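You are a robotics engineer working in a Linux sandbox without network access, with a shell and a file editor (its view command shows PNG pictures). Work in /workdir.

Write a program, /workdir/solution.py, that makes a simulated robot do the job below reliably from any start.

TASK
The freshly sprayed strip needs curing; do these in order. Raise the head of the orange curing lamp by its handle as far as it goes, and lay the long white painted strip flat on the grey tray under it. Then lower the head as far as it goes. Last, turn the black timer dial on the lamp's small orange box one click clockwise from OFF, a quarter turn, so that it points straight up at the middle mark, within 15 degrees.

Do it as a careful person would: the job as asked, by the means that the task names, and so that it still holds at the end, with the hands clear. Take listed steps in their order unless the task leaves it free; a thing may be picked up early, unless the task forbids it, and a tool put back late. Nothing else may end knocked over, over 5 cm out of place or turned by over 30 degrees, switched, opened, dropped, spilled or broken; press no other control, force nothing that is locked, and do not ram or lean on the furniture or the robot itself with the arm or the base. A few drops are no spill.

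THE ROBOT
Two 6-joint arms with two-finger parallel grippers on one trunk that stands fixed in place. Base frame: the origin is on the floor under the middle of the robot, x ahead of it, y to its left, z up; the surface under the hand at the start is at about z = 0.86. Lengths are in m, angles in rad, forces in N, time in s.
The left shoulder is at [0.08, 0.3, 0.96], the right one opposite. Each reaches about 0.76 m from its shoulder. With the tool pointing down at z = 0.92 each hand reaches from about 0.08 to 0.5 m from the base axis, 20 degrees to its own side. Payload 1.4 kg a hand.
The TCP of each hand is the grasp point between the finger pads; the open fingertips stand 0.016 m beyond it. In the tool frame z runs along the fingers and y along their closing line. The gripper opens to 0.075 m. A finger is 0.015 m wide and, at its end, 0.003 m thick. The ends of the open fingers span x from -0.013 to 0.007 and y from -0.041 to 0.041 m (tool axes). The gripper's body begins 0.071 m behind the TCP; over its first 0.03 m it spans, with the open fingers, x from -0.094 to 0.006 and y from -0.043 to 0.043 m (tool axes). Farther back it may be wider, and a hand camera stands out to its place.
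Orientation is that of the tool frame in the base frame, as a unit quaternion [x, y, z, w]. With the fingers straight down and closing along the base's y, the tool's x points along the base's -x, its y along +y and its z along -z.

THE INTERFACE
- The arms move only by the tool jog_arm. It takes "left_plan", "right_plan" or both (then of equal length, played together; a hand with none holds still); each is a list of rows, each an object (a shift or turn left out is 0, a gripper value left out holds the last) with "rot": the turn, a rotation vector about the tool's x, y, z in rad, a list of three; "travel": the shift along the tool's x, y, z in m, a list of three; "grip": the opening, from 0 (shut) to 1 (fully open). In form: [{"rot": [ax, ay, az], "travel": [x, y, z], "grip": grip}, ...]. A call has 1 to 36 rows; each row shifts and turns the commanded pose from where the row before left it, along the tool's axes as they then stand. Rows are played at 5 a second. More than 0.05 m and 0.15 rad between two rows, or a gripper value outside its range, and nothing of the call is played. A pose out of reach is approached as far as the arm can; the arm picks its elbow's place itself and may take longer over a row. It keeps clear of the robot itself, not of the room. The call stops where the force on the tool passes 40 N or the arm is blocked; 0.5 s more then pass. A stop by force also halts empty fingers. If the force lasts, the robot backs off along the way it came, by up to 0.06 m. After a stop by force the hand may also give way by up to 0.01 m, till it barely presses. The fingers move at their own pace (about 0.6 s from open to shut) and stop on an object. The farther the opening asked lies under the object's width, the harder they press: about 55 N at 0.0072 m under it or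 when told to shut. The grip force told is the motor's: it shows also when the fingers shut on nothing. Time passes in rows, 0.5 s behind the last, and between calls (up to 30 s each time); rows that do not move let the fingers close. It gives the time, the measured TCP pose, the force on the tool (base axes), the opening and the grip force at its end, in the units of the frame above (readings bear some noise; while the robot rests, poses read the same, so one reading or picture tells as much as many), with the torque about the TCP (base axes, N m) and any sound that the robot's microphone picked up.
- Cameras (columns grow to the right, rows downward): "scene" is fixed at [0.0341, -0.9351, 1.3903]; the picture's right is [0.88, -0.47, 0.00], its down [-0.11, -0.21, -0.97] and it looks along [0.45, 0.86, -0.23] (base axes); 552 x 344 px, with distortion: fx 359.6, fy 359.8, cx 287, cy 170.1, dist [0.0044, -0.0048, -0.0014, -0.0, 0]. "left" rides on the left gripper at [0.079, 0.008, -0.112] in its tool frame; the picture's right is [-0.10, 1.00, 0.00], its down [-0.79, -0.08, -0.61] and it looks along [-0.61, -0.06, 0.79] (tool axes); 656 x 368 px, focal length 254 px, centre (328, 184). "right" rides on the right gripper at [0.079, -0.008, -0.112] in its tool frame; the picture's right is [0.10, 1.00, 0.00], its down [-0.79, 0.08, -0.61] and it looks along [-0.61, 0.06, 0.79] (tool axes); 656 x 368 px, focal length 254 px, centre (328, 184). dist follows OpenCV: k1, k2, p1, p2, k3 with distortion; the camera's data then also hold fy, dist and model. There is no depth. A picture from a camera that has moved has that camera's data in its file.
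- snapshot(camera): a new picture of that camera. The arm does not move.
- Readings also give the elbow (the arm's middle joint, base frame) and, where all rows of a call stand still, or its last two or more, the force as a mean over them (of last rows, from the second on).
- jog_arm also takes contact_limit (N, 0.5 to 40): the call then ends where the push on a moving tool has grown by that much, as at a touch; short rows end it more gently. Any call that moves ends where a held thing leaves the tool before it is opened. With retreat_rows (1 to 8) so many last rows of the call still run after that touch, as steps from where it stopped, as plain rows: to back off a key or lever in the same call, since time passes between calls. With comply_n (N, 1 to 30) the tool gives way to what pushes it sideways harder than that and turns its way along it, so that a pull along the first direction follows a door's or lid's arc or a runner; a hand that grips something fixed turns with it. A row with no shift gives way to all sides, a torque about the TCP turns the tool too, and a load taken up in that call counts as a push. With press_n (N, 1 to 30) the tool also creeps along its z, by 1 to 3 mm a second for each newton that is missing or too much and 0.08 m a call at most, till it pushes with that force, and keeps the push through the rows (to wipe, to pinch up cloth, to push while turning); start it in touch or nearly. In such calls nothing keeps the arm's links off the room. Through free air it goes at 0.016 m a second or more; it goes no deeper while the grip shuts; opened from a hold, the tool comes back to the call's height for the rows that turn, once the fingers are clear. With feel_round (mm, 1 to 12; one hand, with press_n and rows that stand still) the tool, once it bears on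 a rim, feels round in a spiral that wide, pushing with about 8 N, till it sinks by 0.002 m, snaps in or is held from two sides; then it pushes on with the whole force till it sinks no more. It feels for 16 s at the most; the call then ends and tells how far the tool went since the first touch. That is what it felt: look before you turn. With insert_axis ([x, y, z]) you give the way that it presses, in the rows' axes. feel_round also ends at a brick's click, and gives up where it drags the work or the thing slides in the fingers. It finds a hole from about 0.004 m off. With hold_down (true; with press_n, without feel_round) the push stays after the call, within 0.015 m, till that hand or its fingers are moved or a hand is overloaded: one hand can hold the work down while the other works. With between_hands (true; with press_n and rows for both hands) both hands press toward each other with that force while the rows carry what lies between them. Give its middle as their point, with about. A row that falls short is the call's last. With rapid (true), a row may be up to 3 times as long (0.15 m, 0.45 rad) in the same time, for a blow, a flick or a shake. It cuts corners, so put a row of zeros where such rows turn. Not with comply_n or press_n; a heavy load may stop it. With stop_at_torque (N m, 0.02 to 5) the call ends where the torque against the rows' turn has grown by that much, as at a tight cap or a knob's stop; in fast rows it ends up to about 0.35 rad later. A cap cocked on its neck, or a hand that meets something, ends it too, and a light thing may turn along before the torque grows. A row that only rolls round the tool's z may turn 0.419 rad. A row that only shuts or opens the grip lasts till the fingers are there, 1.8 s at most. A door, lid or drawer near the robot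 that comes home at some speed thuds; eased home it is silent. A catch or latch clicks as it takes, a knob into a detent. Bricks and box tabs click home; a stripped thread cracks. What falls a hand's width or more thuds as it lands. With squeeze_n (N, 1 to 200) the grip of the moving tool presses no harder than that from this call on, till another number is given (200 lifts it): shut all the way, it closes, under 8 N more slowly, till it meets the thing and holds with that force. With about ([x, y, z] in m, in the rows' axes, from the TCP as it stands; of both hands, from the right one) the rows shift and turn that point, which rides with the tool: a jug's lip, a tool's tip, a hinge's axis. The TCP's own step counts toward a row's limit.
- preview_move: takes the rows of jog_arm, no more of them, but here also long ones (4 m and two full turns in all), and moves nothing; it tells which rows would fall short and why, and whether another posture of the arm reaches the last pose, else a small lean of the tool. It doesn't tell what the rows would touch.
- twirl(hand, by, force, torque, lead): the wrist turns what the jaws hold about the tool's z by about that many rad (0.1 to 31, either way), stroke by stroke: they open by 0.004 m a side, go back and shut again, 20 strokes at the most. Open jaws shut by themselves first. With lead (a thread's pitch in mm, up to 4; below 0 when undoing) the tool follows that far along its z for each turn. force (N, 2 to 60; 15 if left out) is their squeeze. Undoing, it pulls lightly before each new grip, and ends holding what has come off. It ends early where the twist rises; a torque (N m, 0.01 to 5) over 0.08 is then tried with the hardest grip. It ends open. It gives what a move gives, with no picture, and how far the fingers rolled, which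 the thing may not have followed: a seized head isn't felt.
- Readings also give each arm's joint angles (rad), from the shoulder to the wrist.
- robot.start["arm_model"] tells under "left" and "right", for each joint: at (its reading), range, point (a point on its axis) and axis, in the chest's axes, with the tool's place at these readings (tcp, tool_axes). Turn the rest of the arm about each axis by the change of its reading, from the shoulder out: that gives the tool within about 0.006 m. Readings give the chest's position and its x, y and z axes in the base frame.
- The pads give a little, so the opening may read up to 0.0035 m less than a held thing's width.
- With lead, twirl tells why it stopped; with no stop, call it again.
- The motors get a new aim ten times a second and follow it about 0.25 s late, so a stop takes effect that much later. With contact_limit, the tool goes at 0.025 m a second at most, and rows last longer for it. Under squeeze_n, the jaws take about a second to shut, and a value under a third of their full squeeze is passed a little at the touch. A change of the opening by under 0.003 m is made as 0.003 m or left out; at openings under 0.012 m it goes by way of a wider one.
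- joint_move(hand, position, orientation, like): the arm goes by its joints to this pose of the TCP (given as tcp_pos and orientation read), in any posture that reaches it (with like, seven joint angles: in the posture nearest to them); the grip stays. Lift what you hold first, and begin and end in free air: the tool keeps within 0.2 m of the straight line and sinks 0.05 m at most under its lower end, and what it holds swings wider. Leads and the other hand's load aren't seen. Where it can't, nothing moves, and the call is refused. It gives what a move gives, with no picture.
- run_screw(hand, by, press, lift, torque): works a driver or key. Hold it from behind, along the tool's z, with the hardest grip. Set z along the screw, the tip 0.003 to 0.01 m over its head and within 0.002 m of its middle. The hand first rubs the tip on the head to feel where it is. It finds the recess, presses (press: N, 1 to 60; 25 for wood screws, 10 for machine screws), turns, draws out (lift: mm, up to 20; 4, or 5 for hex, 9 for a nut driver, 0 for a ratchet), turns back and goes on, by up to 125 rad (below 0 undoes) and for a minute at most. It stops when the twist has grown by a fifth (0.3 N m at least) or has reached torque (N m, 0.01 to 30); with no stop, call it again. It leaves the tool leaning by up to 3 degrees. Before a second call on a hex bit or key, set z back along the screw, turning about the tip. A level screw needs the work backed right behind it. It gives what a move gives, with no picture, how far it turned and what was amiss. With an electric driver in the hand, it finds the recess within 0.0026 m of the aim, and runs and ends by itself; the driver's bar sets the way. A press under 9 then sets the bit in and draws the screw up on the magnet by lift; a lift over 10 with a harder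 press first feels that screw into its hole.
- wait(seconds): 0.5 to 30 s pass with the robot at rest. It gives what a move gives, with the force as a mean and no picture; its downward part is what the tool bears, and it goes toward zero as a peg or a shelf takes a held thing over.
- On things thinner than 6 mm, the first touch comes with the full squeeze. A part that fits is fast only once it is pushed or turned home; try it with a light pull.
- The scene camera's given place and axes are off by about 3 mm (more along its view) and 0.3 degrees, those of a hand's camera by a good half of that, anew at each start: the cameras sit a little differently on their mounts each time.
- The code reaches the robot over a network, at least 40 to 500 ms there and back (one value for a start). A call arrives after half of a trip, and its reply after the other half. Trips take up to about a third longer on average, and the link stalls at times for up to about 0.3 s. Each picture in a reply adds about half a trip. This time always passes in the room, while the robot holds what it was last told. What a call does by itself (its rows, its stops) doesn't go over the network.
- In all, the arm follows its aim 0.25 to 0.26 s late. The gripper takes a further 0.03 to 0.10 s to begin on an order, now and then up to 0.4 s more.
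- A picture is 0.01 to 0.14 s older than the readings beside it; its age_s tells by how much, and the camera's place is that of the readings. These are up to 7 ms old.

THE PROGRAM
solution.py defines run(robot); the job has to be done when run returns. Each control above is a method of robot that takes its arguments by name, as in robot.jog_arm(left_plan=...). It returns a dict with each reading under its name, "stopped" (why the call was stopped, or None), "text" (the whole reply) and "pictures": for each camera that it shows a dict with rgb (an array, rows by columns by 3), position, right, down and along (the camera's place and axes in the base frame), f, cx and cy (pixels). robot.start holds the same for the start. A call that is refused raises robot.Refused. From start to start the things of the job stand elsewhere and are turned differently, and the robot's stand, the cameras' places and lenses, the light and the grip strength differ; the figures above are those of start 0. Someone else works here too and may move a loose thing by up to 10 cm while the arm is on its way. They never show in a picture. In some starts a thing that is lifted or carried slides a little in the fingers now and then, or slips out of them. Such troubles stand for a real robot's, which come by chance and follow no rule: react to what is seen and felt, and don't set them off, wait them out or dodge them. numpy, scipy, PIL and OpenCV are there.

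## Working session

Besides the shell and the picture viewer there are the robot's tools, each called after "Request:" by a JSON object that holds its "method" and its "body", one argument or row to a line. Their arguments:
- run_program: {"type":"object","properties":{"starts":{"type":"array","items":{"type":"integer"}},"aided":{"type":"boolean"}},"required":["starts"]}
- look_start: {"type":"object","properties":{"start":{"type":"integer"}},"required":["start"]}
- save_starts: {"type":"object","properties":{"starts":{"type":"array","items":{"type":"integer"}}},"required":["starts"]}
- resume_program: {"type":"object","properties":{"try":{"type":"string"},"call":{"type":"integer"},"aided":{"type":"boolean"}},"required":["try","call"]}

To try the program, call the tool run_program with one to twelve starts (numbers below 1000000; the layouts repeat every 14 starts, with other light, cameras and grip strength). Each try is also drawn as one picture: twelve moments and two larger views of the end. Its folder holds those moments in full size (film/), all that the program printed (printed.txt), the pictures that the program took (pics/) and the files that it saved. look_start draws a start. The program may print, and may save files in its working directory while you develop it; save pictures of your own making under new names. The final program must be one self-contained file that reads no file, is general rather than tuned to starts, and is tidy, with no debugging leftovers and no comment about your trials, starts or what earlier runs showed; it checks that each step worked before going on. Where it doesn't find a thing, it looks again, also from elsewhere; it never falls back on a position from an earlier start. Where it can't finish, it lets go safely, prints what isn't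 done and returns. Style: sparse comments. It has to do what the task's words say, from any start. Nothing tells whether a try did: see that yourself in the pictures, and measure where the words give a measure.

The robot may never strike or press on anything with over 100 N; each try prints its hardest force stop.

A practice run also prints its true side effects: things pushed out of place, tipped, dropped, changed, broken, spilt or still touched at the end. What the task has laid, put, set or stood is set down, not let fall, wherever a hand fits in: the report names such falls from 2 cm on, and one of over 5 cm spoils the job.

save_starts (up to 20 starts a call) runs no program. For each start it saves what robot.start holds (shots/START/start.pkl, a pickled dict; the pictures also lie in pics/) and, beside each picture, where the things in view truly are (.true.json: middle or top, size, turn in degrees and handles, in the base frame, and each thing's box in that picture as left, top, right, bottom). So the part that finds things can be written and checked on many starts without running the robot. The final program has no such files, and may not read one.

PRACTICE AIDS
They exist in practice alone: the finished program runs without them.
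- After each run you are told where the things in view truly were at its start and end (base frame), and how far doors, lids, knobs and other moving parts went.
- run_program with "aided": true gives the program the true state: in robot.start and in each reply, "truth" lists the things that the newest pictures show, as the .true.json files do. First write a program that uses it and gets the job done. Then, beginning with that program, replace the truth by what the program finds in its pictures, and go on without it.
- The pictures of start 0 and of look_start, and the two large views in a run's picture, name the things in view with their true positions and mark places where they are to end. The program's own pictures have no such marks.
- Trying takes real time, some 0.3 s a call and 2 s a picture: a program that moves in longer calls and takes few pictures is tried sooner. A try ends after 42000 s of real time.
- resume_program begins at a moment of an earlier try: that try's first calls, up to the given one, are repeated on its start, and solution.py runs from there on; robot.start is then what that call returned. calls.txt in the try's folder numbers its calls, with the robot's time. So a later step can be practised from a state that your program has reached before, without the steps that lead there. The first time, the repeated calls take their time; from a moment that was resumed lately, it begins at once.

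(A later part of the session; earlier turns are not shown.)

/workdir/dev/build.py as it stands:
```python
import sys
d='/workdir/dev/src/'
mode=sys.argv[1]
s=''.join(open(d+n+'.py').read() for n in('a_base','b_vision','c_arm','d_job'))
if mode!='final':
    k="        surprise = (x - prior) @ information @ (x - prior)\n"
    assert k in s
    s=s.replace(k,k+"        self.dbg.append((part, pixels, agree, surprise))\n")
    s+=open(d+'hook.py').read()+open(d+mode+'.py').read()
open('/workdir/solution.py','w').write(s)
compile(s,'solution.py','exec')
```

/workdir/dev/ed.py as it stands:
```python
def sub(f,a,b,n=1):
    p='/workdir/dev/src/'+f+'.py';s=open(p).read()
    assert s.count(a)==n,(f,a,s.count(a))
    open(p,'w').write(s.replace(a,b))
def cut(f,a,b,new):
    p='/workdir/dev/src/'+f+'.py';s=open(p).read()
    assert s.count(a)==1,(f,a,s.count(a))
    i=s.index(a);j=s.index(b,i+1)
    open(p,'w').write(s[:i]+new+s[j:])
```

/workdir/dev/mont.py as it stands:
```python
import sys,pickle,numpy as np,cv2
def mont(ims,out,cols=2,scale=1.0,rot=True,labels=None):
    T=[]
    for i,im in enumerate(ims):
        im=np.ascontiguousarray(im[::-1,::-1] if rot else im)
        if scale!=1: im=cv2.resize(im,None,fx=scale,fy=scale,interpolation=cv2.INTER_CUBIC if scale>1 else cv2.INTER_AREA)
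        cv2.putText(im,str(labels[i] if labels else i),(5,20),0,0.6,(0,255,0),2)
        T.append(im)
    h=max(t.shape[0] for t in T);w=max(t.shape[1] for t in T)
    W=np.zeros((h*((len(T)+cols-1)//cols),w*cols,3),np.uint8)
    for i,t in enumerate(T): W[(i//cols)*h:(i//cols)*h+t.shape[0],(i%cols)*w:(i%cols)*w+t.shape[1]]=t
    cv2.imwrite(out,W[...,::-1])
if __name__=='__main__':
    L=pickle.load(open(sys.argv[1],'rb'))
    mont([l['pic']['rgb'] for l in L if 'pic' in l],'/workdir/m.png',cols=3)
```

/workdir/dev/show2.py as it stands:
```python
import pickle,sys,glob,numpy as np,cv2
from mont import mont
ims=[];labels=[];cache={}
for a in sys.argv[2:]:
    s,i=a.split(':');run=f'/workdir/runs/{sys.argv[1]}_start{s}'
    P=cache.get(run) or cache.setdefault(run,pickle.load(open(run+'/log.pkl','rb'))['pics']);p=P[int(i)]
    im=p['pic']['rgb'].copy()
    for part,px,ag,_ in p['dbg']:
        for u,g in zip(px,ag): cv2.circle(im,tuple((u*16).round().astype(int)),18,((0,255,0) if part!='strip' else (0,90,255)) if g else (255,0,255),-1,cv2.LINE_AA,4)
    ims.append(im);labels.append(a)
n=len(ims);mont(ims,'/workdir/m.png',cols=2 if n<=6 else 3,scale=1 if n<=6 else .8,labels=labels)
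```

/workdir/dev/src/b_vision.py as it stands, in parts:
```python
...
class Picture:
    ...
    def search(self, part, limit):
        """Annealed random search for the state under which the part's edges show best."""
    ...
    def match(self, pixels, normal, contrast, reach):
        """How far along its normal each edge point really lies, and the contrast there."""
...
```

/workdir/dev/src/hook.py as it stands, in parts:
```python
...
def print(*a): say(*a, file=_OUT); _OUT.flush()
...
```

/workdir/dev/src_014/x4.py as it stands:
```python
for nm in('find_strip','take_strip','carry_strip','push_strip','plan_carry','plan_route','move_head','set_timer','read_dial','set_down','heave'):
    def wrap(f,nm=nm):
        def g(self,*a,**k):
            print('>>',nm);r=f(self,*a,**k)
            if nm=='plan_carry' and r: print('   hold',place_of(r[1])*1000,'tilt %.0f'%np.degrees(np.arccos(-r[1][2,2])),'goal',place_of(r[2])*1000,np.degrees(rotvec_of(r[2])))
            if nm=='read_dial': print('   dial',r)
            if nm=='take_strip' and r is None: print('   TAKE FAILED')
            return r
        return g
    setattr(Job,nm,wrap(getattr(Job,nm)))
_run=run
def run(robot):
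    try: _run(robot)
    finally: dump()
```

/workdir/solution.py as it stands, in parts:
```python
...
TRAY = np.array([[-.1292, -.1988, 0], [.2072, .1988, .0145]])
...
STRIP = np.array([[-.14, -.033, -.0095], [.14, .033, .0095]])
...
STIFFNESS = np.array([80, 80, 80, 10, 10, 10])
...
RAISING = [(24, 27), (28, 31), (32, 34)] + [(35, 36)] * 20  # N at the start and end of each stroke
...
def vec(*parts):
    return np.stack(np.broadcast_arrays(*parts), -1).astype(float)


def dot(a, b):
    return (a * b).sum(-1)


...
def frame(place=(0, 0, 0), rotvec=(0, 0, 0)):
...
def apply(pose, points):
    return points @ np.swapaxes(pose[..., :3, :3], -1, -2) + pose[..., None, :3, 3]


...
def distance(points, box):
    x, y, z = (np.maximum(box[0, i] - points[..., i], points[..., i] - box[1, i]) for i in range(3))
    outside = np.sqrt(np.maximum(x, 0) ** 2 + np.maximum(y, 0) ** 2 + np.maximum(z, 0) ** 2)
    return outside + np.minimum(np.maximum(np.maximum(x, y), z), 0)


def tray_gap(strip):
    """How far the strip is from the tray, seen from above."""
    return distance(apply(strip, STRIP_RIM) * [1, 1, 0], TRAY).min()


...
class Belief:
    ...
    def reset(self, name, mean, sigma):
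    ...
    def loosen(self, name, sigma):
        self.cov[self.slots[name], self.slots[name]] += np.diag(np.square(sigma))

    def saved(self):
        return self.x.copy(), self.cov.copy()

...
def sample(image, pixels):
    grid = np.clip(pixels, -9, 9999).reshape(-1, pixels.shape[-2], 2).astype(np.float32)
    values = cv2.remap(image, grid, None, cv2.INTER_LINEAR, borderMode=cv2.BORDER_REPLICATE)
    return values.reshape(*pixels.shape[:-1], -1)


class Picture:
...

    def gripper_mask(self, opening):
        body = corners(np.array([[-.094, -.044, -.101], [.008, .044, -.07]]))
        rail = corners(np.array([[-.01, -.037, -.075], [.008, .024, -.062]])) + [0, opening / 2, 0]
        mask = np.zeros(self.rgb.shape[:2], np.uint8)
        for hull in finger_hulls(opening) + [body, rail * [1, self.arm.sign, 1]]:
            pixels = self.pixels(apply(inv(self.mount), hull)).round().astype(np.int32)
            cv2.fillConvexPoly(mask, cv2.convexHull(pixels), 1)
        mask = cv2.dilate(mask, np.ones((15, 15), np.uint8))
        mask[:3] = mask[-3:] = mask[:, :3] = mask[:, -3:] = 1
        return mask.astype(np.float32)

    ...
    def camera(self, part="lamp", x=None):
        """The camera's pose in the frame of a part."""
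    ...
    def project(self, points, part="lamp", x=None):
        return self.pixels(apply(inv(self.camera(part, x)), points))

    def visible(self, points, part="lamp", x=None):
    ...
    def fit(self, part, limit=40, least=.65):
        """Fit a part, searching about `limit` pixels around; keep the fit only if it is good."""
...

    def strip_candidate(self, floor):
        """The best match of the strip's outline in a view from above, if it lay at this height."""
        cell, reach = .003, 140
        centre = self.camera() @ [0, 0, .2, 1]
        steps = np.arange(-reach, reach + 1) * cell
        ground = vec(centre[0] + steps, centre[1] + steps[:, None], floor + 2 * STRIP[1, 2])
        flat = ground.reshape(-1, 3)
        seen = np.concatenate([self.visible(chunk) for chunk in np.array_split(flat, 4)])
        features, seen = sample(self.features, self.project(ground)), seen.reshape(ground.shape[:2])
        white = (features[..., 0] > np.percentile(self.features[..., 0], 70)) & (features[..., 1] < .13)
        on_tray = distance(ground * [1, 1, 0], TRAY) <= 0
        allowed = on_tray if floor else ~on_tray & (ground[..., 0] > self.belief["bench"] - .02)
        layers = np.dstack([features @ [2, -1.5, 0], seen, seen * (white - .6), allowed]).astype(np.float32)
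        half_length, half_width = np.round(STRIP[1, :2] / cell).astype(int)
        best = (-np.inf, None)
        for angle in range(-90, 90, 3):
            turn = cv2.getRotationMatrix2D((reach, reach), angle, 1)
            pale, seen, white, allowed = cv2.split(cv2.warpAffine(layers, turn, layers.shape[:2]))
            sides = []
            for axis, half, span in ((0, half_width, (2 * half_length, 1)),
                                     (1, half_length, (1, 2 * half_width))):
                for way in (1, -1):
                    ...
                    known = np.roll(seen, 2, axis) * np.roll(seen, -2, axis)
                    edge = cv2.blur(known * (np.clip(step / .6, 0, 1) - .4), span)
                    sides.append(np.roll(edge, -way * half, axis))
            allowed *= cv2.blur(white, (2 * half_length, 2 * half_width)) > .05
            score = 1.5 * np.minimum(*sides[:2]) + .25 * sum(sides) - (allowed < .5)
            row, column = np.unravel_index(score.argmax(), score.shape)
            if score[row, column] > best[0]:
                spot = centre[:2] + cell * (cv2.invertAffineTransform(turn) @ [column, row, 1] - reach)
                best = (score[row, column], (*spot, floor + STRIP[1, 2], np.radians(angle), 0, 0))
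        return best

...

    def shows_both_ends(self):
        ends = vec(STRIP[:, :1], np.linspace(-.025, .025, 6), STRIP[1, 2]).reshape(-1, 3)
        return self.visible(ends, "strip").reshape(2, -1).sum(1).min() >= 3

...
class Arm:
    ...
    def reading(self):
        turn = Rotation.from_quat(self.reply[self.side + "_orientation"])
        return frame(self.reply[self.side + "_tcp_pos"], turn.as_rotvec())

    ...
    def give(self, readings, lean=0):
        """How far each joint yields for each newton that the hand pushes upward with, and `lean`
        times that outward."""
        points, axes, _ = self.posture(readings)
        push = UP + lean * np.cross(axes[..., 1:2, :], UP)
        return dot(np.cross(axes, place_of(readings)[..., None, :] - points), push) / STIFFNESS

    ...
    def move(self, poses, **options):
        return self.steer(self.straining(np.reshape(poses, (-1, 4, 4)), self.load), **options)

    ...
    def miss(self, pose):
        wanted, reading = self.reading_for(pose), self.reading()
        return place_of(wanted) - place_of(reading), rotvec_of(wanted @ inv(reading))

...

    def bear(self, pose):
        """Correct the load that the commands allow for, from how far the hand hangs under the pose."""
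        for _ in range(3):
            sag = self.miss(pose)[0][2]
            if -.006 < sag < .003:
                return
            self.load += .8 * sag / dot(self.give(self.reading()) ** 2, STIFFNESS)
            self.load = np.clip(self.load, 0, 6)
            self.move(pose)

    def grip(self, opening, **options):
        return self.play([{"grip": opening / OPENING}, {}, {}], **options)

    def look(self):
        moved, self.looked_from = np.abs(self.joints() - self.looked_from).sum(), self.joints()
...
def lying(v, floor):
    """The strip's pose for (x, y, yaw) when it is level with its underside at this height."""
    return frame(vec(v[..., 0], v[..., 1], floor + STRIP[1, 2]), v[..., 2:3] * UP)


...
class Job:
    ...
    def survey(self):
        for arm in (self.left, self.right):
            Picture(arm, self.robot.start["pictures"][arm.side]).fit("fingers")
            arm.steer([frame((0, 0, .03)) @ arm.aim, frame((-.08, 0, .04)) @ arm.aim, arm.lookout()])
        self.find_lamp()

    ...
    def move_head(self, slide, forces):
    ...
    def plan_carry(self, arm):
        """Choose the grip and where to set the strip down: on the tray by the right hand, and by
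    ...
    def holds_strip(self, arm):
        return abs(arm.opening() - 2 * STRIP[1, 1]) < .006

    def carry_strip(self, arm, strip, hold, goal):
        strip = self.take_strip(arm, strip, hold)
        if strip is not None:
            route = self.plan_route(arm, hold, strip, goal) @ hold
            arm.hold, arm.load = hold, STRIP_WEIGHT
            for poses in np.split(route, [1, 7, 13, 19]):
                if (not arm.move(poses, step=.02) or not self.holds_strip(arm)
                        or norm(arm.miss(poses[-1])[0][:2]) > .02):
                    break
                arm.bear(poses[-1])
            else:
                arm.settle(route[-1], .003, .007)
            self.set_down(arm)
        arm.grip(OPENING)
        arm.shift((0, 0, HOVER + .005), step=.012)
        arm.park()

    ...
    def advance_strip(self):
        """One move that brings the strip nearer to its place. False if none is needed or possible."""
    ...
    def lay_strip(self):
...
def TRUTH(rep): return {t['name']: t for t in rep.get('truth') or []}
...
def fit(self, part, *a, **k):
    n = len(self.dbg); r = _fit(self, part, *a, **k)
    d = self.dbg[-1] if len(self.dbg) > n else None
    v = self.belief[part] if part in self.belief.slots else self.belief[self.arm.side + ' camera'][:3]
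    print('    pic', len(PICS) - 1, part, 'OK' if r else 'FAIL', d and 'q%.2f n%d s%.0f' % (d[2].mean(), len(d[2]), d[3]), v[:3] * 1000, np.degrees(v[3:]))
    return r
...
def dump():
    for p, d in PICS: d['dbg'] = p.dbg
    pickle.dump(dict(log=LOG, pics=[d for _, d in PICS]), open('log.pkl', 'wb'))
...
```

Request:
{"method": "run_program", "body": {
  "starts": [3,7,12,4,8,13],
  "aided": true
}}

```text
start 3: the program ran to its end; ended at 241 s after 120 calls; force stops 0; side effects: none; picture: runs/016_start3/film.png
truly, at the start (base frame, m): curing lamp head middle [0.679, -0.22, 1.206], slid to 0.055 (shut 0.0, open 0.1); sprayed toe strip middle [0.532, 0.253, 0.869], turned 33.0 degrees; curing tray top [0.64, -0.22, 0.875], turned -90.0 degrees; curing timer middle [0.509, 0.037, 0.92], turned to -0.0 degrees (shut 0.0, open 180.0); mixer stop button middle [0.481, 0.43, 0.967], slid to -0.0 (shut 0.0, open 0.004); bare filler strip middle [0.56, -0.56, 0.869], turned -180.0 degrees; curing lamp middle [0.68, -0.164, 1.127], turned -90.0 degrees; paint mixer middle [0.64, 0.52, 0.995], turned -90.0 degrees; standoff drawer middle [0.573, -0.5, 0.674], slid to 0.0 (shut 0.0, open 0.32); brush drawer middle [0.573, 0.1, 0.674], slid to 0.0 (shut 0.0, open 0.32); paint mixer lid middle [0.678, 0.52, 1.14], turned to -0.0 degrees (shut 0.0, open 100.0); booth fan switch middle [0.429, -0.713, 1.025], turned to 0.0 degrees (shut 0.0, open 90.0)
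truly, at the end (base frame, m): curing lamp head middle [0.679, -0.22, 1.161], slid to 0.1 (shut 0.0, open 0.1); sprayed toe strip middle [0.638, -0.215, 0.884], turned -90.0 degrees; curing tray top [0.64, -0.22, 0.875], turned -90.0 degrees; curing timer middle [0.509, 0.037, 0.92], turned to 88.2 degrees (shut 0.0, open 180.0); mixer start button middle [0.481, 0.5, 0.967], slid to -0.0 (shut 0.0, open 0.004); curing lamp middle [0.68, -0.164, 1.127], turned -90.0 degrees; mix time dial middle [0.492, 0.62, 0.988], turned to 60.0 degrees (shut 0.0, open 120.0)
truly, parts that move: curing lamp head slides from 0 (shut) to 100 (open) mm: 55 at the start, 0 to 100 on the way, 100 at the end; curing timer turns from 0 (shut) to 180 (open) degrees: -0 at the start, -0 to 88.6 on the way, 88.2 at the end; mixer stop button slides from 0 (shut) to 4 (open) mm: -0 at the start, -0 to -0 on the way, -0 at the end; standoff drawer slides from 0 (shut) to 320 (open) mm: 0 at the start, 0 to 0 on the way, 0 at the end; brush drawer slides from 0 (shut) to 320 (open) mm: 0 at the start, 0 to 0 on the way, 0 at the end; paint mixer lid turns from 0 (shut) to 100 (open) degrees: -0 at the start, -0 to -0 on the way, -0 at the end; booth fan switch turns from 0 (shut) to 90 (open) degrees: 0 at the start, 0 to 0 on the way, 0 at the end; mixer start button slides from 0 (shut) to 4 (open) mm: -0 at the start, -0 to -0 on the way, -0 at the end

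start 7: the program ran to its end; ended at 290 s after 148 calls; force stops 1, the hardest at 40 N; side effects: none; picture: runs/016_start7/film.png
truly, at the start (base frame, m): curing lamp head middle [0.729, -0.17, 1.206], slid to 0.055 (shut 0.0, open 0.1); sprayed toe strip middle [0.643, 0.301, 0.869], turned 174.0 degrees; curing tray top [0.69, -0.17, 0.875], turned -90.0 degrees; curing timer middle [0.559, 0.087, 0.92], turned to -0.0 degrees (shut 0.0, open 180.0); bare filler strip middle [0.61, -0.51, 0.869], turned -180.0 degrees; brush drawer middle [0.623, 0.15, 0.674], slid to 0.0 (shut 0.0, open 0.32); standoff drawer middle [0.623, -0.45, 0.674], slid to 0.0 (shut 0.0, open 0.32); booth fan switch middle [0.479, -0.663, 1.025], turned to 0.0 degrees (shut 0.0, open 90.0); curing lamp middle [0.73, -0.114, 1.127], turned -90.0 degrees; paint mixer middle [0.69, 0.57, 0.995], turned -90.0 degrees
truly, at the end (base frame, m): curing lamp head middle [0.729, -0.17, 1.161], slid to 0.1 (shut 0.0, open 0.1); sprayed toe strip middle [0.686, -0.159, 0.884], turned 91.0 degrees; curing tray top [0.69, -0.17, 0.875], turned -90.0 degrees; curing timer middle [0.559, 0.087, 0.92], turned to 88.5 degrees (shut 0.0, open 180.0)
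truly, parts that move: curing lamp head slides from 0 (shut) to 100 (open) mm: 55 at the start, 0.1 to 100 on the way, 100 at the end; curing timer turns from 0 (shut) to 180 (open) degrees: -0 at the start, -0 to 88.7 on the way, 88.5 at the end; brush drawer slides from 0 (shut) to 320 (open) mm: 0 at the start, 0 to 0 on the way, 0 at the end; standoff drawer slides from 0 (shut) to 320 (open) mm: 0 at the start, 0 to 0 on the way, 0 at the end; booth fan switch turns from 0 (shut) to 90 (open) degrees: 0 at the start, 0 to 0 on the way, 0 at the end; mixer stop button slides from 0 (shut) to 4 (open) mm: -0 at the start, -0 to -0 on the way, -0 at the end; mixer start button slides from 0 (shut) to 4 (open) mm: -0 at the start, -0 to -0 on the way, -0 at the end; paint mixer lid turns from 0 (shut) to 100 (open) degrees: -0 at the start, -0 to -0 on the way, -0 at the end

start 12: the program ran to its end; ended at 268 s after 148 calls; force stops 2, the hardest at 40 N; side effects: none; picture: runs/016_start12/film.png
truly, at the start (base frame, m): curing lamp head middle [0.729, -0.22, 1.206], slid to 0.055 (shut 0.0, open 0.1); sprayed toe strip middle [0.63, 0.154, 0.869], turned -174.0 degrees; curing timer middle [0.559, 0.037, 0.92], turned to -0.0 degrees (shut 0.0, open 180.0); mixer stop button middle [0.531, 0.43, 0.967], slid to -0.0 (shut 0.0, open 0.004); mixer start button middle [0.531, 0.5, 0.967], slid to -0.0 (shut 0.0, open 0.004); bare filler strip middle [0.61, -0.56, 0.869], turned -180.0 degrees; brush drawer middle [0.623, 0.1, 0.674], slid to 0.0 (shut 0.0, open 0.32); mix time dial middle [0.542, 0.62, 0.988], turned to 60.0 degrees (shut 0.0, open 120.0); standoff drawer middle [0.623, -0.5, 0.674], slid to 0.0 (shut 0.0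, open 0.32); curing lamp middle [0.73, -0.164, 1.127], turned -90.0 degrees; paint mixer middle [0.69, 0.52, 0.995], turned -90.0 degrees; spray button middle [0.485, -0.713, 0.93], slid to -0.0 (shut 0.0, open 0.004); booth fan switch middle [0.479, -0.713, 1.025], turned to 0.0 degrees (shut 0.0, open 90.0)
truly, at the end (base frame, m): curing lamp head middle [0.729, -0.22, 1.161], slid to 0.1 (shut 0.0, open 0.1); sprayed toe strip middle [0.688, -0.205, 0.884], turned 90.0 degrees; curing tray top [0.69, -0.22, 0.875], turned -90.0 degrees; curing timer middle [0.559, 0.037, 0.92], turned to 88.9 degrees (shut 0.0, open 180.0); mixer stop button middle [0.531, 0.43, 0.967], slid to -0.0 (shut 0.0, open 0.004); mixer start button middle [0.531, 0.5, 0.967], slid to -0.0 (shut 0.0, open 0.004)
truly, parts that move: curing lamp head slides from 0 (shut) to 100 (open) mm: 55 at the start, 0.4 to 100 on the way, 100 at the end; curing timer turns from 0 (shut) to 180 (open) degrees: -0 at the start, -0 to 89.1 on the way, 88.9 at the end; mixer stop button slides from 0 (shut) to 4 (open) mm: -0 at the start, -0 to -0 on the way, -0 at the end; mixer start button slides from 0 (shut) to 4 (open) mm: -0 at the start, -0 to -0 on the way, -0 at the end; brush drawer slides from 0 (shut) to 320 (open) mm: 0 at the start, 0 to 0 on the way, 0 at the end; mix time dial turns from 0 (shut) to 120 (open) degrees: 60 at the start, 60 to 60 on the way, 60 at the end; standoff drawer slides from 0 (shut) to 320 (open) mm: 0 at the start, 0 to 0 on the way, 0 at the end; spray button slides from 0 (shut) to 4 (open) mm: -0 at the start, -0 to -0 on the way, -0 at the end

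start 4: the program ran to its end; ended at 351 s after 182 calls; force stops 11, the hardest at 40 N; side effects: none; picture: runs/016_start4/film.png
truly, at the start (base frame, m): curing lamp head middle [0.679, -0.22, 1.206], slid to 0.055 (shut 0.0, open 0.1); sprayed toe strip middle [0.573, 0.219, 0.869], turned 144.0 degrees; curing tray top [0.64, -0.22, 0.875], turned -90.0 degrees; curing timer middle [0.509, 0.037, 0.92], turned to -0.0 degrees (shut 0.0, open 180.0); mixer stop button middle [0.481, 0.43, 0.967], slid to -0.0 (shut 0.0, open 0.004); bare filler strip middle [0.56, -0.56, 0.869], turned -180.0 degrees; curing lamp middle [0.68, -0.164, 1.127], turned -90.0 degrees; brush drawer middle [0.573, 0.1, 0.674], slid to 0.0 (shut 0.0, open 0.32); paint mixer middle [0.64, 0.52, 0.995], turned -90.0 degrees; standoff drawer middle [0.573, -0.5, 0.674], slid to 0.0 (shut 0.0, open 0.32); spray button middle [0.435, -0.713, 0.93], slid to -0.0 (shut 0.0, open 0.004); paint mixer lid middle [0.678, 0.52, 1.14], turned to -0.0 degrees (shut 0.0, open 100.0); booth fan switch middle [0.429, -0.713, 1.025], turned to 0.0 degrees (shut 0.0, open 90.0)
truly, at the end (base frame, m): curing lamp head middle [0.679, -0.22, 1.161], slid to 0.1 (shut 0.0, open 0.1); sprayed toe strip middle [0.639, -0.214, 0.884], turned 90.0 degrees; curing tray top [0.64, -0.22, 0.875], turned -90.0 degrees; curing timer middle [0.509, 0.037, 0.92], turned to 88.2 degrees (shut 0.0, open 180.0); curing lamp middle [0.68, -0.164, 1.127], turned -90.0 degrees
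truly, parts that move: curing lamp head slides from 0 (shut) to 100 (open) mm: 55 at the start, 0 to 100 on the way, 100 at the end; curing timer turns from 0 (shut) to 180 (open) degrees: -0 at the start, -0 to 88.5 on the way, 88.2 at the end; mixer stop button slides from 0 (shut) to 4 (open) mm: -0 at the start, -0 to -0 on the way, -0 at the end; brush drawer slides from 0 (shut) to 320 (open) mm: 0 at the start, 0 to 0 on the way, 0 at the end; standoff drawer slides from 0 (shut) to 320 (open) mm: 0 at the start, 0 to 0 on the way, 0 at the end; spray button slides from 0 (shut) to 4 (open) mm: -0 at the start, -0 to -0 on the way, -0 at the end; paint mixer lid turns from 0 (shut) to 100 (open) degrees: -0 at the start, -0 to -0 on the way, -0 at the end; booth fan switch turns from 0 (shut) to 90 (open) degrees: 0 at the start, 0 to 0 on the way, 0 at the end

start 8: the program ran to its end; ended at 259 s after 120 calls; force stops 2, the hardest at 40 N; side effects: none; picture: runs/016_start8/film.png
truly, at the start (base frame, m): curing lamp head middle [0.729, -0.17, 1.206], slid to 0.055 (shut 0.0, open 0.1); sprayed toe strip middle [0.59, 0.285, 0.869], turned -170.0 degrees; curing tray top [0.69, -0.17, 0.875], turned -90.0 degrees; curing timer middle [0.559, 0.087, 0.92], turned to -0.0 degrees (shut 0.0, open 180.0); bare filler strip middle [0.61, -0.51, 0.869], turned -180.0 degrees; brush drawer middle [0.623, 0.15, 0.674], slid to 0.0 (shut 0.0, open 0.32); standoff drawer middle [0.623, -0.45, 0.674], slid to 0.0 (shut 0.0, open 0.32); spray button middle [0.485, -0.663, 0.93], slid to -0.0 (shut 0.0, open 0.004); curing lamp middle [0.73, -0.114, 1.127], turned -90.0 degrees; booth fan switch middle [0.479, -0.663, 1.025],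 turned to 0.0 degrees (shut 0.0, open 90.0); paint mixer middle [0.69, 0.57, 0.995], turned -90.0 degrees
truly, at the end (base frame, m): curing lamp head middle [0.729, -0.17, 1.161], slid to 0.1 (shut 0.0, open 0.1); sprayed toe strip middle [0.69, -0.161, 0.884], turned 90.0 degrees; curing tray top [0.69, -0.17, 0.875], turned -90.0 degrees; curing timer middle [0.559, 0.087, 0.92], turned to 89.1 degrees (shut 0.0, open 180.0)
truly, parts that move: curing lamp head slides from 0 (shut) to 100 (open) mm: 55 at the start, 0.1 to 100 on the way, 100 at the end; curing timer turns from 0 (shut) to 180 (open) degrees: -0 at the start, -0 to 89.3 on the way, 89.1 at the end; brush drawer slides from 0 (shut) to 320 (open) mm: 0 at the start, 0 to 0 on the way, 0 at the end; standoff drawer slides from 0 (shut) to 320 (open) mm: 0 at the start, 0 to 0 on the way, 0 at the end; spray button slides from 0 (shut) to 4 (open) mm: -0 at the start, -0 to -0 on the way, -0 at the end; booth fan switch turns from 0 (shut) to 90 (open) degrees: 0 at the start, 0 to 0 on the way, 0 at the end; mixer stop button slides from 0 (shut) to 4 (open) mm: -0 at the start, -0 to -0 on the way, -0 at the end; mixer start button slides from 0 (shut) to 4 (open) mm: -0 at the start, -0 to -0 on the way, -0 at the end

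start 13: the program ran to its end; ended at 297 s after 169 calls; force stops 0; side effects: none; picture: runs/016_start13/film.png
truly, at the start (base frame, m): curing lamp head middle [0.679, -0.22, 1.206], slid to 0.055 (shut 0.0, open 0.1); sprayed toe strip middle [0.563, 0.224, 0.869], turned 38.0 degrees; curing tray top [0.64, -0.22, 0.875], turned -90.0 degrees; curing timer middle [0.509, 0.037, 0.92], turned to -0.0 degrees (shut 0.0, open 180.0); bare filler strip middle [0.56, -0.56, 0.869], turned -180.0 degrees; curing lamp middle [0.68, -0.164, 1.127], turned -90.0 degrees; paint mixer middle [0.64, 0.52, 0.995], turned -90.0 degrees; standoff drawer middle [0.573, -0.5, 0.674], slid to 0.0 (shut 0.0, open 0.32); brush drawer middle [0.573, 0.1, 0.674], slid to 0.0 (shut 0.0, open 0.32); mix time dial middle [0.492, 0.62, 0.988], turned to 60.0 degrees (shut 0.0, open 120.0); paint mixer lid middle [0.678, 0.52, 1.14], turned to -0.0 degrees (shut 0.0, open 100.0); booth fan switch middle [0.429, -0.713, 1.025], turned to 0.0 degrees (shut 0.0, open 90.0)
truly, at the end (base frame, m): curing lamp head middle [0.679, -0.22, 1.161], slid to 0.1 (shut 0.0, open 0.1); sprayed toe strip middle [0.633, -0.209, 0.884], turned -90.0 degrees; curing tray top [0.64, -0.22, 0.875], turned -90.0 degrees; curing timer middle [0.509, 0.037, 0.92], turned to 89.1 degrees (shut 0.0, open 180.0); curing lamp middle [0.68, -0.164, 1.127], turned -90.0 degrees
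truly, parts that move: curing lamp head slides from 0 (shut) to 100 (open) mm: 55 at the start, 0 to 100 on the way, 100 at the end; curing timer turns from 0 (shut) to 180 (open) degrees: -0 at the start, -0 to 89.2 on the way, 89.1 at the end; standoff drawer slides from 0 (shut) to 320 (open) mm: 0 at the start, 0 to 0 on the way, 0 at the end; brush drawer slides from 0 (shut) to 320 (open) mm: 0 at the start, 0 to 0 on the way, 0 at the end; mix time dial turns from 0 (shut) to 120 (open) degrees: 60 at the start, 60 to 60 on the way, 60 at the end; paint mixer lid turns from 0 (shut) to 100 (open) degrees: -0 at the start, -0 to -0 on the way, -0 at the end; booth fan switch turns from 0 (shut) to 90 (open) degrees: 0 at the start, 0 to 0 on the way, 0 at the end; mixer stop button slides from 0 (shut) to 4 (open) mm: -0 at the start, -0 to -0 on the way, -0 at the end
```

```bash
cd /workdir/dev; cat > summ.py <<'E'
import sys,glob,re
for f in sorted(glob.glob(f'/workdir/runs/{sys.argv[1]}_start*/dev.txt')):
    if len(sys.argv)>2 and f.split('/')[3].split('start')[1] not in sys.argv[2:]: continue
    out=[];last=None
    for l in open(f):
        l=re.sub(r'\s+',' ',l).strip()
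        if l.startswith('>>'):
            n=l[3:]
            if n in('heave',): out.append('h')
            elif n in('push_strip','shove_strip','free_strip','read_dial','move_head'): out.append(n.split('_')[0].upper())
            elif n=='find_strip': last='f'
        elif l.startswith('hold'):
            m=re.match(r'hold \[ ?(\S+).*tilt (\d+)',l);out.append('carry(%.0f,%s)'%(float(m[1]),m[2]))
        elif 'TAKE FAILED' in l: out.append('TAKEFAIL')
        elif l.startswith('dial'): out.append('%.0f'%float(l.split()[1]))
        elif l.startswith('Stopped'): out.append(l)
        elif l.startswith('pic'):
            w=l.split()
            if w[3]=='FAIL' and w[4]!='None' and int(w[1])>5: out.append('!%s:%s %s %s'%(w[1],w[2],w[4],w[6]))
            elif w[2]=='strip' and w[3]=='OK' and last=='f':
                v=[float(x) for x in re.findall(r'-?\d+\.\d*',l[l.index('['):])];out.append('[%s: %.0f %.0f %.0f %.0f°]'%(w[1],*v[:4]));last=None
        elif re.match(r'[lr] t',l):
            m=re.search(r'w\d+\.\d (.+)',l)
            if m and 'force on' not in m[1][:40] and len(m[1])>3: out.append('<'+m[1][:32]+'>')
    print(f.split('/')[3][4:],' '.join(out))
E
python3 summ.py 016
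```

```text
start12 MOVE h <stopped in row 22 (right hand): > h <stopped in row 12 (right hand): > [6: -59 374 10 6°] carry(-113,40) [9: -210 67 9 -87°] carry(-26,39) <stopped in row 2 (right hand): t> [12: -208 66 9 -88°] carry(-27,39) [15: -102 18 24 77°] PUSH [17: -1 15 24 -90°] MOVE h READ -2 READ 90
start13 MOVE h !7:mixer q0.66 s0 [7: -76 444 9 38°] carry(-11,32) [10: -196 124 10 -88°] carry(-10,35) <stopped in row 6 (right hand): t> [15: -193 75 9 -89°] carry(-10,35) [18: -100 11 24 84°] PUSH [20: -17 11 24 -88°] PUSH [22: -6 11 24 -90°] MOVE h READ 0 READ 90
start3 MOVE h !6:mixer q0.78 s0 [6: -108 473 10 33°] carry(-12,31) [9: -203 119 9 -88°] carry(-6,32) [12: -91 4 24 87°] PUSH [14: -1 5 24 -90°] MOVE h READ -2 READ 87
start4 MOVE h <stopped in row 14 (right hand): > h <stopped in row 13 (right hand): > h <stopped in row 12 (right hand): > h <stopped in row 12 (right hand): > h <stopped in row 11 (right hand): > h <stopped in row 11 (right hand): > h <stopped in row 12 (right hand): > h <stopped in row 11 (right hand): > h <stopped in row 11 (right hand): > h <stopped in row 11 (right hand): > h <stopped in row 10 (right hand): > [6: -66 440 9 -36°] carry(-10,32) <stopped in row 4 (left hand): th> [9: -69 438 9 -36°] carry(-10,32) [12: -201 122 9 -90°] carry(-7,33) <stopped in row 7 (right hand): t> [15: -197 89 9 -86°] carry(-7,34) [18: -96 7 24 85°] PUSH [20: -0 6 24 -90°] MOVE h READ -2 READ 88
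start7 MOVE h <stopped in row 22 (right hand): > h <stopped in row 12 (right hand): > [6: -46 470 9 -6°] carry(-26,36) TAKEFAIL [8: -6 525 9 -7°] FREE SHOVE [10: -3 496 9 3°] carry(-43,39) !12:lamp q0.59 s0 [13: -207 85 9 -89°] carry(-47,40) [16: -107 19 24 72°] PUSH [18: -2 11 24 -90°] MOVE h READ 0 READ 90
start8 MOVE h <stopped in row 23 (right hand): > h <stopped in row 13 (right hand): > [6: -99 455 9 10°] carry(-13,33) [9: -200 127 9 -89°] carry(-35,40) [12: -105 13 24 76°] PUSH [14: 3 9 24 -90°] MOVE h READ -2 READ 88
```

```bash
cd /workdir/dev; for s in 12 13; do echo == $s; grep -n -B8 -A7 "hand): th" ../runs/016_start$s/dev.txt | grep -A16 -B8 "plan_route" | cut -c1-210 | tail -22; done; grep -n "held\|left the" ../runs/016_start12/calls.txt | head -3;  echo; grep -n -A32 free_strip ../runs/016_start7/dev.txt | cut -c1-170
```

```text
== 12
32->> find_strip
--
87-    pic 11 lamp OK q0.97 n59 s2 [ 691.1 -220.5  860. ] [-0.]
88-    pic 11 strip OK q1.00 n62 s1 [-210.2   65.2    9.3] [-86.5  -0.1  -0. ]
89-  r t110.3 n2 at [-208.1   40.4   42.3] lag [ 2.5 -0.   6.3] [ 0.3 -0.7 -0.1] F [ 0.6 -0.8  2. ] w75.0  
90-  r t111.3 n2 at [-209.7   40.4   29.9] lag [1.5 0.9 6.1] [ 0.5 -0.7 -0.1] F [ 0.  -1.4  2.2] w75.0  
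91-  r t112.2 n2 at [-208.3   40.3   21.4] lag [1.9 1.6 5.4] [ 0.5 -0.5 -0.1] F [ 1.  -0.7  1.6] w75.0  
92-  r t113.6 n3 at [-208.4   40.5   21.1] lag [1.8 1.8 5.1] [ 0.5 -0.5 -0.1] F [ 3.1 -1.5  2. ] w65.5  
93->> plan_route
94-  r t116.9 n3 at [-211.    39.7   36.7] lag [ -4.4  -1.7 -16.5] [-0.8  2.1 -0.2] F [ 0.2  0.7 -3.9] w65.5  
95:  r t118.4 n2 at [-205.1   42.6   53.6] lag [-1.7 -1.9 -8.6] [-1.   0.9 -0.2] F [-0.6 -0.8 -0.9] w0.0 stopped in row 2 (right hand): the held thing left the tool; the commanded  
96-  r t119.4 n2 at [-204.9   42.    53.5] lag [ 0.1 -1.  -3.9] [-0.4  0.2 -0.1] F [ 1.8  0.5 -0.8] w0.0  
97-  r t121.4 n7 at [-196.9   27.4   58.5] lag [-2.7  0.2  0.8] [-0.4 -0.3  0.6] F [-3.5  0.8 -1. ] w0.0  
98->> set_down
99-  r t123.8 n3 at [-196.8   28.1   58.7] lag [-2.6  0.9  1. ] [-0.4 -0.3  0.7] F [-0.1  0.4 -0.6] w74.7  
100-  r t125.2 n4 at [-194.7   27.6   90.1] lag [-0.3  0.4 -1.6] [-0.2 -0.2  0.3] F [-4.3  1.6 -1. ] w74.7  
101-  r t129.7 n16 at [-399.1  -31.6  215. ] lag [ 1.3 -0.2 -2.8] [-0.3  0.5  0.2] F [ 0.3 -1.6 -3. ] w74.7  
102->> find_strip
== 13
99-  r t119.5 n2 at [-196.3  115.9   31.7] lag [1.9 0.6 6. ] [ 0.2 -0.5  0. ] F [0.9 1.8 1.9] w75.1  
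100-  r t120.5 n2 at [-196.5  116.    22.6] lag [1.7 0.7 6.2] [ 0.3 -0.4  0.2] F [-0.3  1.3  2.2] w75.1  
101-  r t121.8 n3 at [-196.3  116.1   22.4] lag [1.9 0.8 6.1] [ 0.3 -0.4  0.2] F [-0.5 -0.1  2.3] w65.3  
102->> plan_route
103-  r t125.8 n3 at [-199.5  116.1   38.4] lag [ -4.8  -1.9 -14. ] [-1.1  2.4  0.4] F [-0.2  0.7 -3.9] w65.3  
104-  r t126.8 n2 at [-197.3  116.6   43.8] lag [ -5.2  -4.3 -16.5] [-1.8  2.5  0.3] F [ 0.5  0.  -4.3] w65.3  
105-  r t127.8 n2 at [-196.3  116.7   46.7] lag [ -5.3  -5.5 -17.1] [-2.1  2.6  0.1] F [ 0.   0.  -4.5] w65.3  
106-  r t129.7 n7 at [-196.7   80.5   49.8] lag [  0.1  -3.1 -12.7] [-1.7  1.4  0.3] F [ 5.3  1.2 -2.2] w65.1  
107:  r t132.0 n7 at [-193.5   60.3   56.5] lag [-0.6  3.  -6. ] [-0.7  0.8  0.4] F [-0.3 -1.2 -1.3] w0.0 stopped in row 6 (right hand): the held thing left the tool; the commanded  
108->> set_down
109-  r t133.6 n3 at [-193.5   60.4   56.6] lag [0.  0.1 0.1] [ 0.2 -0.  -0. ] F [-1.1  0.8 -1.2] w74.5  
110-  r t135.0 n4 at [-194.3   60.6   82.6] lag [-1.2  0.1 -7.6] [-0.1  1.   0.1] F [ 1.2  0.  -3.1] w74.5  
111-  r t139.6 n16 at [-352.6  -24.7  223.9] lag [-0.2  0.8 -2.3] [0.3 0.3 0.2] F [ 0.4 -2.2 -3.3] w74.5  
112->> find_strip
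113-  r t141.0 n4 at [-352.6  -25.   224.2] lag [-0.2  0.5 -2. ] [0.2 0.3 0.1] F [-0.5 -0.4 -1.7] w74.5  
114-    pic 15 lamp OK q0.95 n250 s2 [ 644.1 -216.7  861.5] [0.6]

57:>> free_strip
58->> shove_strip
59-  l t72.8 n3 at [-404.6  416.   220.1] lag [-0.6 -1.  -0.9] [-0.6 -0.  -0.3] F [-0.6 -0.3  0.1] w0.0  
60-  l t77.3 n15 at [-37.4 570.7  82.9] lag [-0.2 -2.9  2.8] [-0.4 -0.7  0.3] F [-10.2  -0.3  -1.9] w0.0  
61-    pic 9 lamp FAIL None [ 690.  -169.1  860.3] [-0.2]
62-    pic 9 strip OK q1.00 n60 s3 [ -7.6 525.2   9.8] [-6.7  0.   0.2]
63-    pic 9 mixer OK q1.00 n19 s0 [-176.5  590.7] []
64-  l t79.8 n3 at [-38.3 571.1  32.1] lag [ 0.6 -3.3  1.7] [-0.4 -0.2  0.2] F [3.2 0.  1.3] w0.0  
65-  l t80.8 n2 at [-38.1 572.9  23.7] lag [ 1.4 -4.8  4.8] [-0.6 -0.8  0.2] F [ 0.7 -0.5  0.9] w0.0  
66-  l t81.9 n2 at [-39.3 574.2  21. ] lag [ 1.  -5.   5.4] [-0.5 -1.  -0.1] F [ 0.8 -0.4  1.7] w0.0  
67-  l t83.2 n3 at [-39.3 566.6  20.7] lag [2.3 2.4 5.7] [-0.3 -1.1  0. ] F [-0.5  2.2  1.6] w0.0  
68-  l t84.6 n4 at [-39.8 547.5  21.3] lag [4.9 5.8 6.8] [ 0.9 -1.6  0.6] F [7.  1.5 2.9] w0.0  
69-  l t86.1 n4 at [-41.1 530.   21.3] lag [8.  7.  7.6] [ 1.1 -2.3  1. ] F [4.3 0.5 1.3] w0.0  
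70-  l t87.2 n2 at [-40.5 544.2  24.1] lag [-1.7 -5.6 -2.2] [-0.3 -0.1  0.1] F [-6.7 -1.2 -1. ] w0.0  
71-  l t88.2 n2 at [-43.2 541.4  43.4] lag [ -2.6  -2.8 -15.6] [-0.2  1.4 -0.2] F [ 0.3  0.3 -1.7] w0.0  
72-  l t92.7 n15 at [-400.2  417.6  222. ] lag [3.1 0.4 1. ] [-0.3 -0.3 -0.1] F [ 1.  -0.6  2.3] w0.0  
73-  l t94.3 n3 at [-401.   416.9  221.6] lag [ 2.4 -0.3  0.6] [-0.3 -0.3 -0.2] F [ 1.5 -0.6  2.2] w75.0  
74->> find_strip
75-  l t95.8 n4 at [-401.4  416.2  221.8] lag [ 2.  -1.   0.8] [-0.6 -0.3 -0.4] F [1.1 0.5 1.6] w75.0  
76-    pic 10 lamp OK q0.95 n166 s1 [ 690.  -169.3  860.5] [-0.2]
77-    pic 10 mixer OK q0.96 n46 s0 [-176.5  590.6] []
78-    pic 10 strip OK q1.00 n53 s1 [ -2.8 496.4   9.4] [ 3.1 -0.   0.1]
79->> plan_carry
80-   hold [-43.2   0.   11.8] tilt 39 goal [-206.6   83.5    9.5] [  0.    0.  -89.6]
81->> carry_strip
82->> take_strip
83-  l t101.8 n3 at [-402.2  416.   221.4] lag [ 1.9 -1.   0.6] [-0.5 -0.3 -0.4] F [ 1.1 -0.4  1. ] w75.0  
84-  l t106.0 n13 at [-76.2 488.9  87.1] lag [-2.1 -3.6  1.7] [-0.5 -0.4  0.1] F [-12.3  -0.8  -2.4] w75.0  
85-    pic 11 lamp FAIL None [ 689.9 -169.2  860.5] [-0.2]
86-    pic 11 strip OK q1.00 n66 s1 [ -3.1 496.7   9.6] [3.1 0.  0.2]
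87-    pic 11 mixer OK q0.94 n18 s0 [-176.4  590.7] []
88-  l t108.6 n3 at [-47.4 492.   50.5] lag [-3.  -5.8  1.7] [-0.7  0.1 -0. ] F [-8.  -0.9 -1.9] w75.0  
89-  l t109.7 n2 at [-44.1 493.4  51.4] lag [-0.8 -6.7  2.7] [-0.7 -0.3 -0.2] F [ 8.  -0.4  1.8] w75.0  
```

```bash
cd /workdir/dev; python3 show2.py 016 7:8 7:9 7:10 7:17 13:12 13:15
```

```text
(no output)
```

View /workdir/m.png

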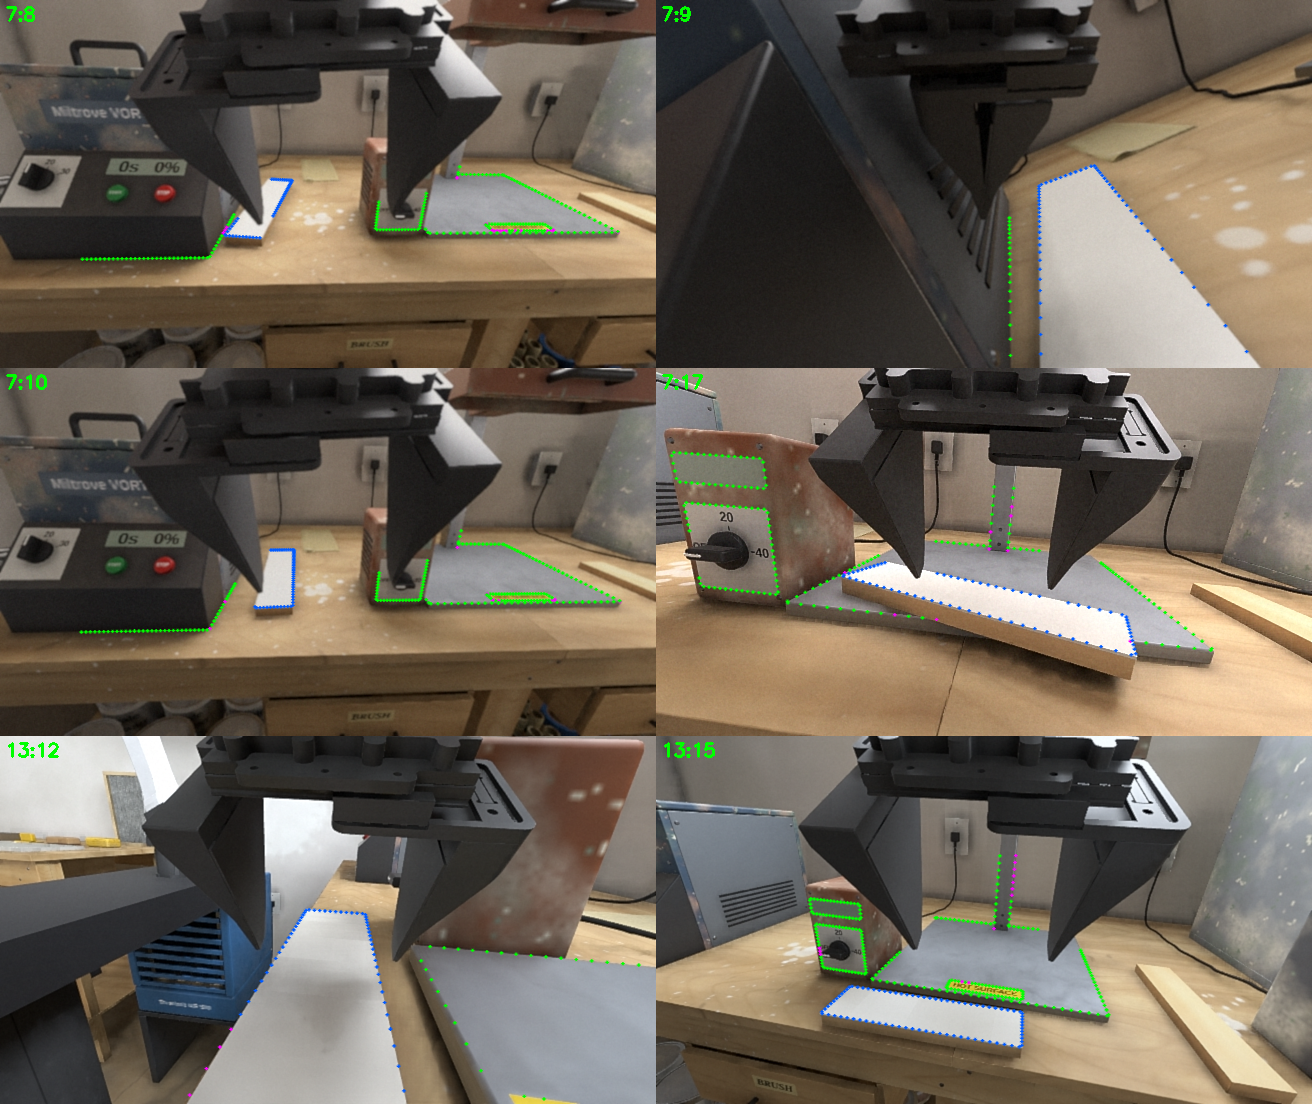

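```bash
cd /workdir/dev; python3 - <<'E'
from ed import *
cut('b_vision','    def strip_candidate','        half_length, half_width','''    def strip_candidate(self, floor, slope=0):
        """The best match of the strip's outline in a view from above, if it lay on the plane that
        has this height and slope at the tray's front edge."""
        cell, reach = .003, 140
        plane = frame((TRAY[0, 0], 0, floor), (0, -slope, 0))
        centre = inv(plane) @ self.camera() @ [0, 0, .2, 1]
        steps = np.arange(-reach, reach + 1) * cell
        ground, top = (apply(plane, vec(centre[0] + steps, centre[1] + steps[:, None], height))
                       for height in (0, 2 * STRIP[1, 2]))
        seen = np.concatenate([self.visible(chunk) for chunk in np.array_split(top.reshape(-1, 3), 4)])
        features, seen = sample(self.features, self.project(top)), seen.reshape(top.shape[:2])
        white = (features[..., 0] > np.percentile(self.features[..., 0], 70)) & (features[..., 1] < .13)
        on_tray, height = distance(ground * [1, 1, 0], TRAY) <= 0, ground[..., 2] / TRAY[1, 2]
        allowed = ((on_tray == (height > .999)) & (np.abs(height - .5) < .65)
                   & (ground[..., 0] > self.belief["bench"] - .02))
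        layers = np.dstack([features @ [2, -1.5, 0], seen, seen * (white - .6), allowed]).astype(np.float32)
''')
cut('b_vision','''                best = (score[row, column], (*spot''','    def shows_both_ends','''                yaw, middle = np.radians(angle), (plane @ [*spot, STRIP[1, 2], 1])[:3]
                best = (score[row, column], (*middle, yaw, -slope * np.sin(yaw), -slope * np.cos(yaw)))
        return best

    def find_strip(self):
        """Look for it lying flat, then for it propped on the tray's edge."""
        before, tray = self.belief.saved(), TRAY[1, 2]
        for planes in ([(0, 0), (tray, 0)], [(tray, .17), (tray, .27), (tray, .37)]):
            for score, pose in sorted((self.strip_candidate(*plane) for plane in planes), reverse=True):
                self.belief.reset("strip", pose, (.04, .04, .0005, .2, .005, .003))
                if pose[2] < tray + STRIP[1, 2] - 1e-6 and tray_gap(self.belief.pose("strip")) < .005:
                    self.belief.loosen("strip", (0, 0, .004, 0, .12, .04))
                if score > .3 and self.fit("strip", 4, .75):
                    return True
            self.belief.x, self.belief.cov = (part.copy() for part in before)
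        return False

''')
sub('d_job','''                if (not arm.move(poses, step=.02) or not self.holds_strip(arm)
                        or norm(arm.miss(poses[-1])[0][:2]) > .02):
                    break
                arm.bear(poses[-1])
''','''                if not (arm.move(poses, step=.02) and norm(arm.miss(poses[-1])[0][:2]) < .02
                        and arm.bear(poses[-1]) and self.holds_strip(arm)):
                    break
''')
cut('c_arm','    def bear','    def grip','''    def bear(self, pose):
        """Correct the load that the commands allow for, from how far the hand hangs under the
        pose. False if the arm was stopped."""
        for _ in range(3):
            sag = self.miss(pose)[0][2]
            if -.006 < sag < .003:
                break
            self.load += .8 * sag / dot(self.give(self.reading()) ** 2, STIFFNESS)
            self.load = np.clip(self.load, 0, 6)
            if not self.move(pose):
                return False
        return True

''')
E
cat > src/x6.py <<'E'
exec(r'''
''')
E
{ head -n -4 src/x4.py; cat <<'E'
def truth(job):
    t=TRUTH(job.robot.snapshot(camera='scene'));s=t.get('sprayed toe strip');o=t.get('curing tray')
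    if s and o: print('   TRUE',(np.array(s['centre'])-[*o['top'][:2],.86])*1000,s['yaw'],s['tilt'],'EST',job.belief['strip'][:3]*1000,np.degrees(job.belief['strip'][3:]))
def run(robot):
    job=Job(robot)
    try:
        job.survey();job.move_head(0,RAISING);job.find_strip()
        while job.belief['strip'][1]>.3: job.advance_strip();job.find_strip()
        rng=np.random.default_rng(int(job.belief['lamp'][0]*1e6))
        for k in range(5):
            plan=job.plan_carry(job.right)
            if not plan: print('NO PLAN');break
            v=np.array([[-.136,-.148,-.16,-.142,-.172][k]+rng.uniform(-.004,.004),rng.uniform(0,.08),np.radians(90-[0,3,12,14,8][k]+rng.uniform(-3,3))])
            print('   DROP AT',v[:2]*1000,np.degrees(v[2]))
            job.carry_strip(job.right,plan[0],plan[1],lying(v,TRAY[1,2]));job.find_strip();truth(job)
        job.lay_strip();truth(job)
    except Unfinished as e: print('Stopped',e);truth(job)
    finally: dump()
E
} > src/x6.py; python3 build.py x6; tail -n 28 ../solution.py | head -12
```

```text
for nm in('find_strip','take_strip','carry_strip','push_strip','shove_strip','free_strip','plan_carry','plan_route','move_head','set_timer','read_dial','set_down','heave'):
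    def wrap(f,nm=nm):
        def g(self,*a,**k):
            print('>>',nm);r=f(self,*a,**k)
            if nm=='plan_carry' and r: print('   hold',place_of(r[1])*1000,'tilt %.0f'%np.degrees(np.arccos(-r[1][2,2])),'goal',place_of(r[2])*1000,np.degrees(rotvec_of(r[2])))
            if nm=='read_dial': print('   dial',r)
            if nm=='take_strip' and r is None: print('   TAKE FAILED')
            return r
        return g
    setattr(Job,nm,wrap(getattr(Job,nm)))
def truth(job):
    t=TRUTH(job.robot.snapshot(camera='scene'));s=t.get('sprayed toe strip');o=t.get('curing tray')
```

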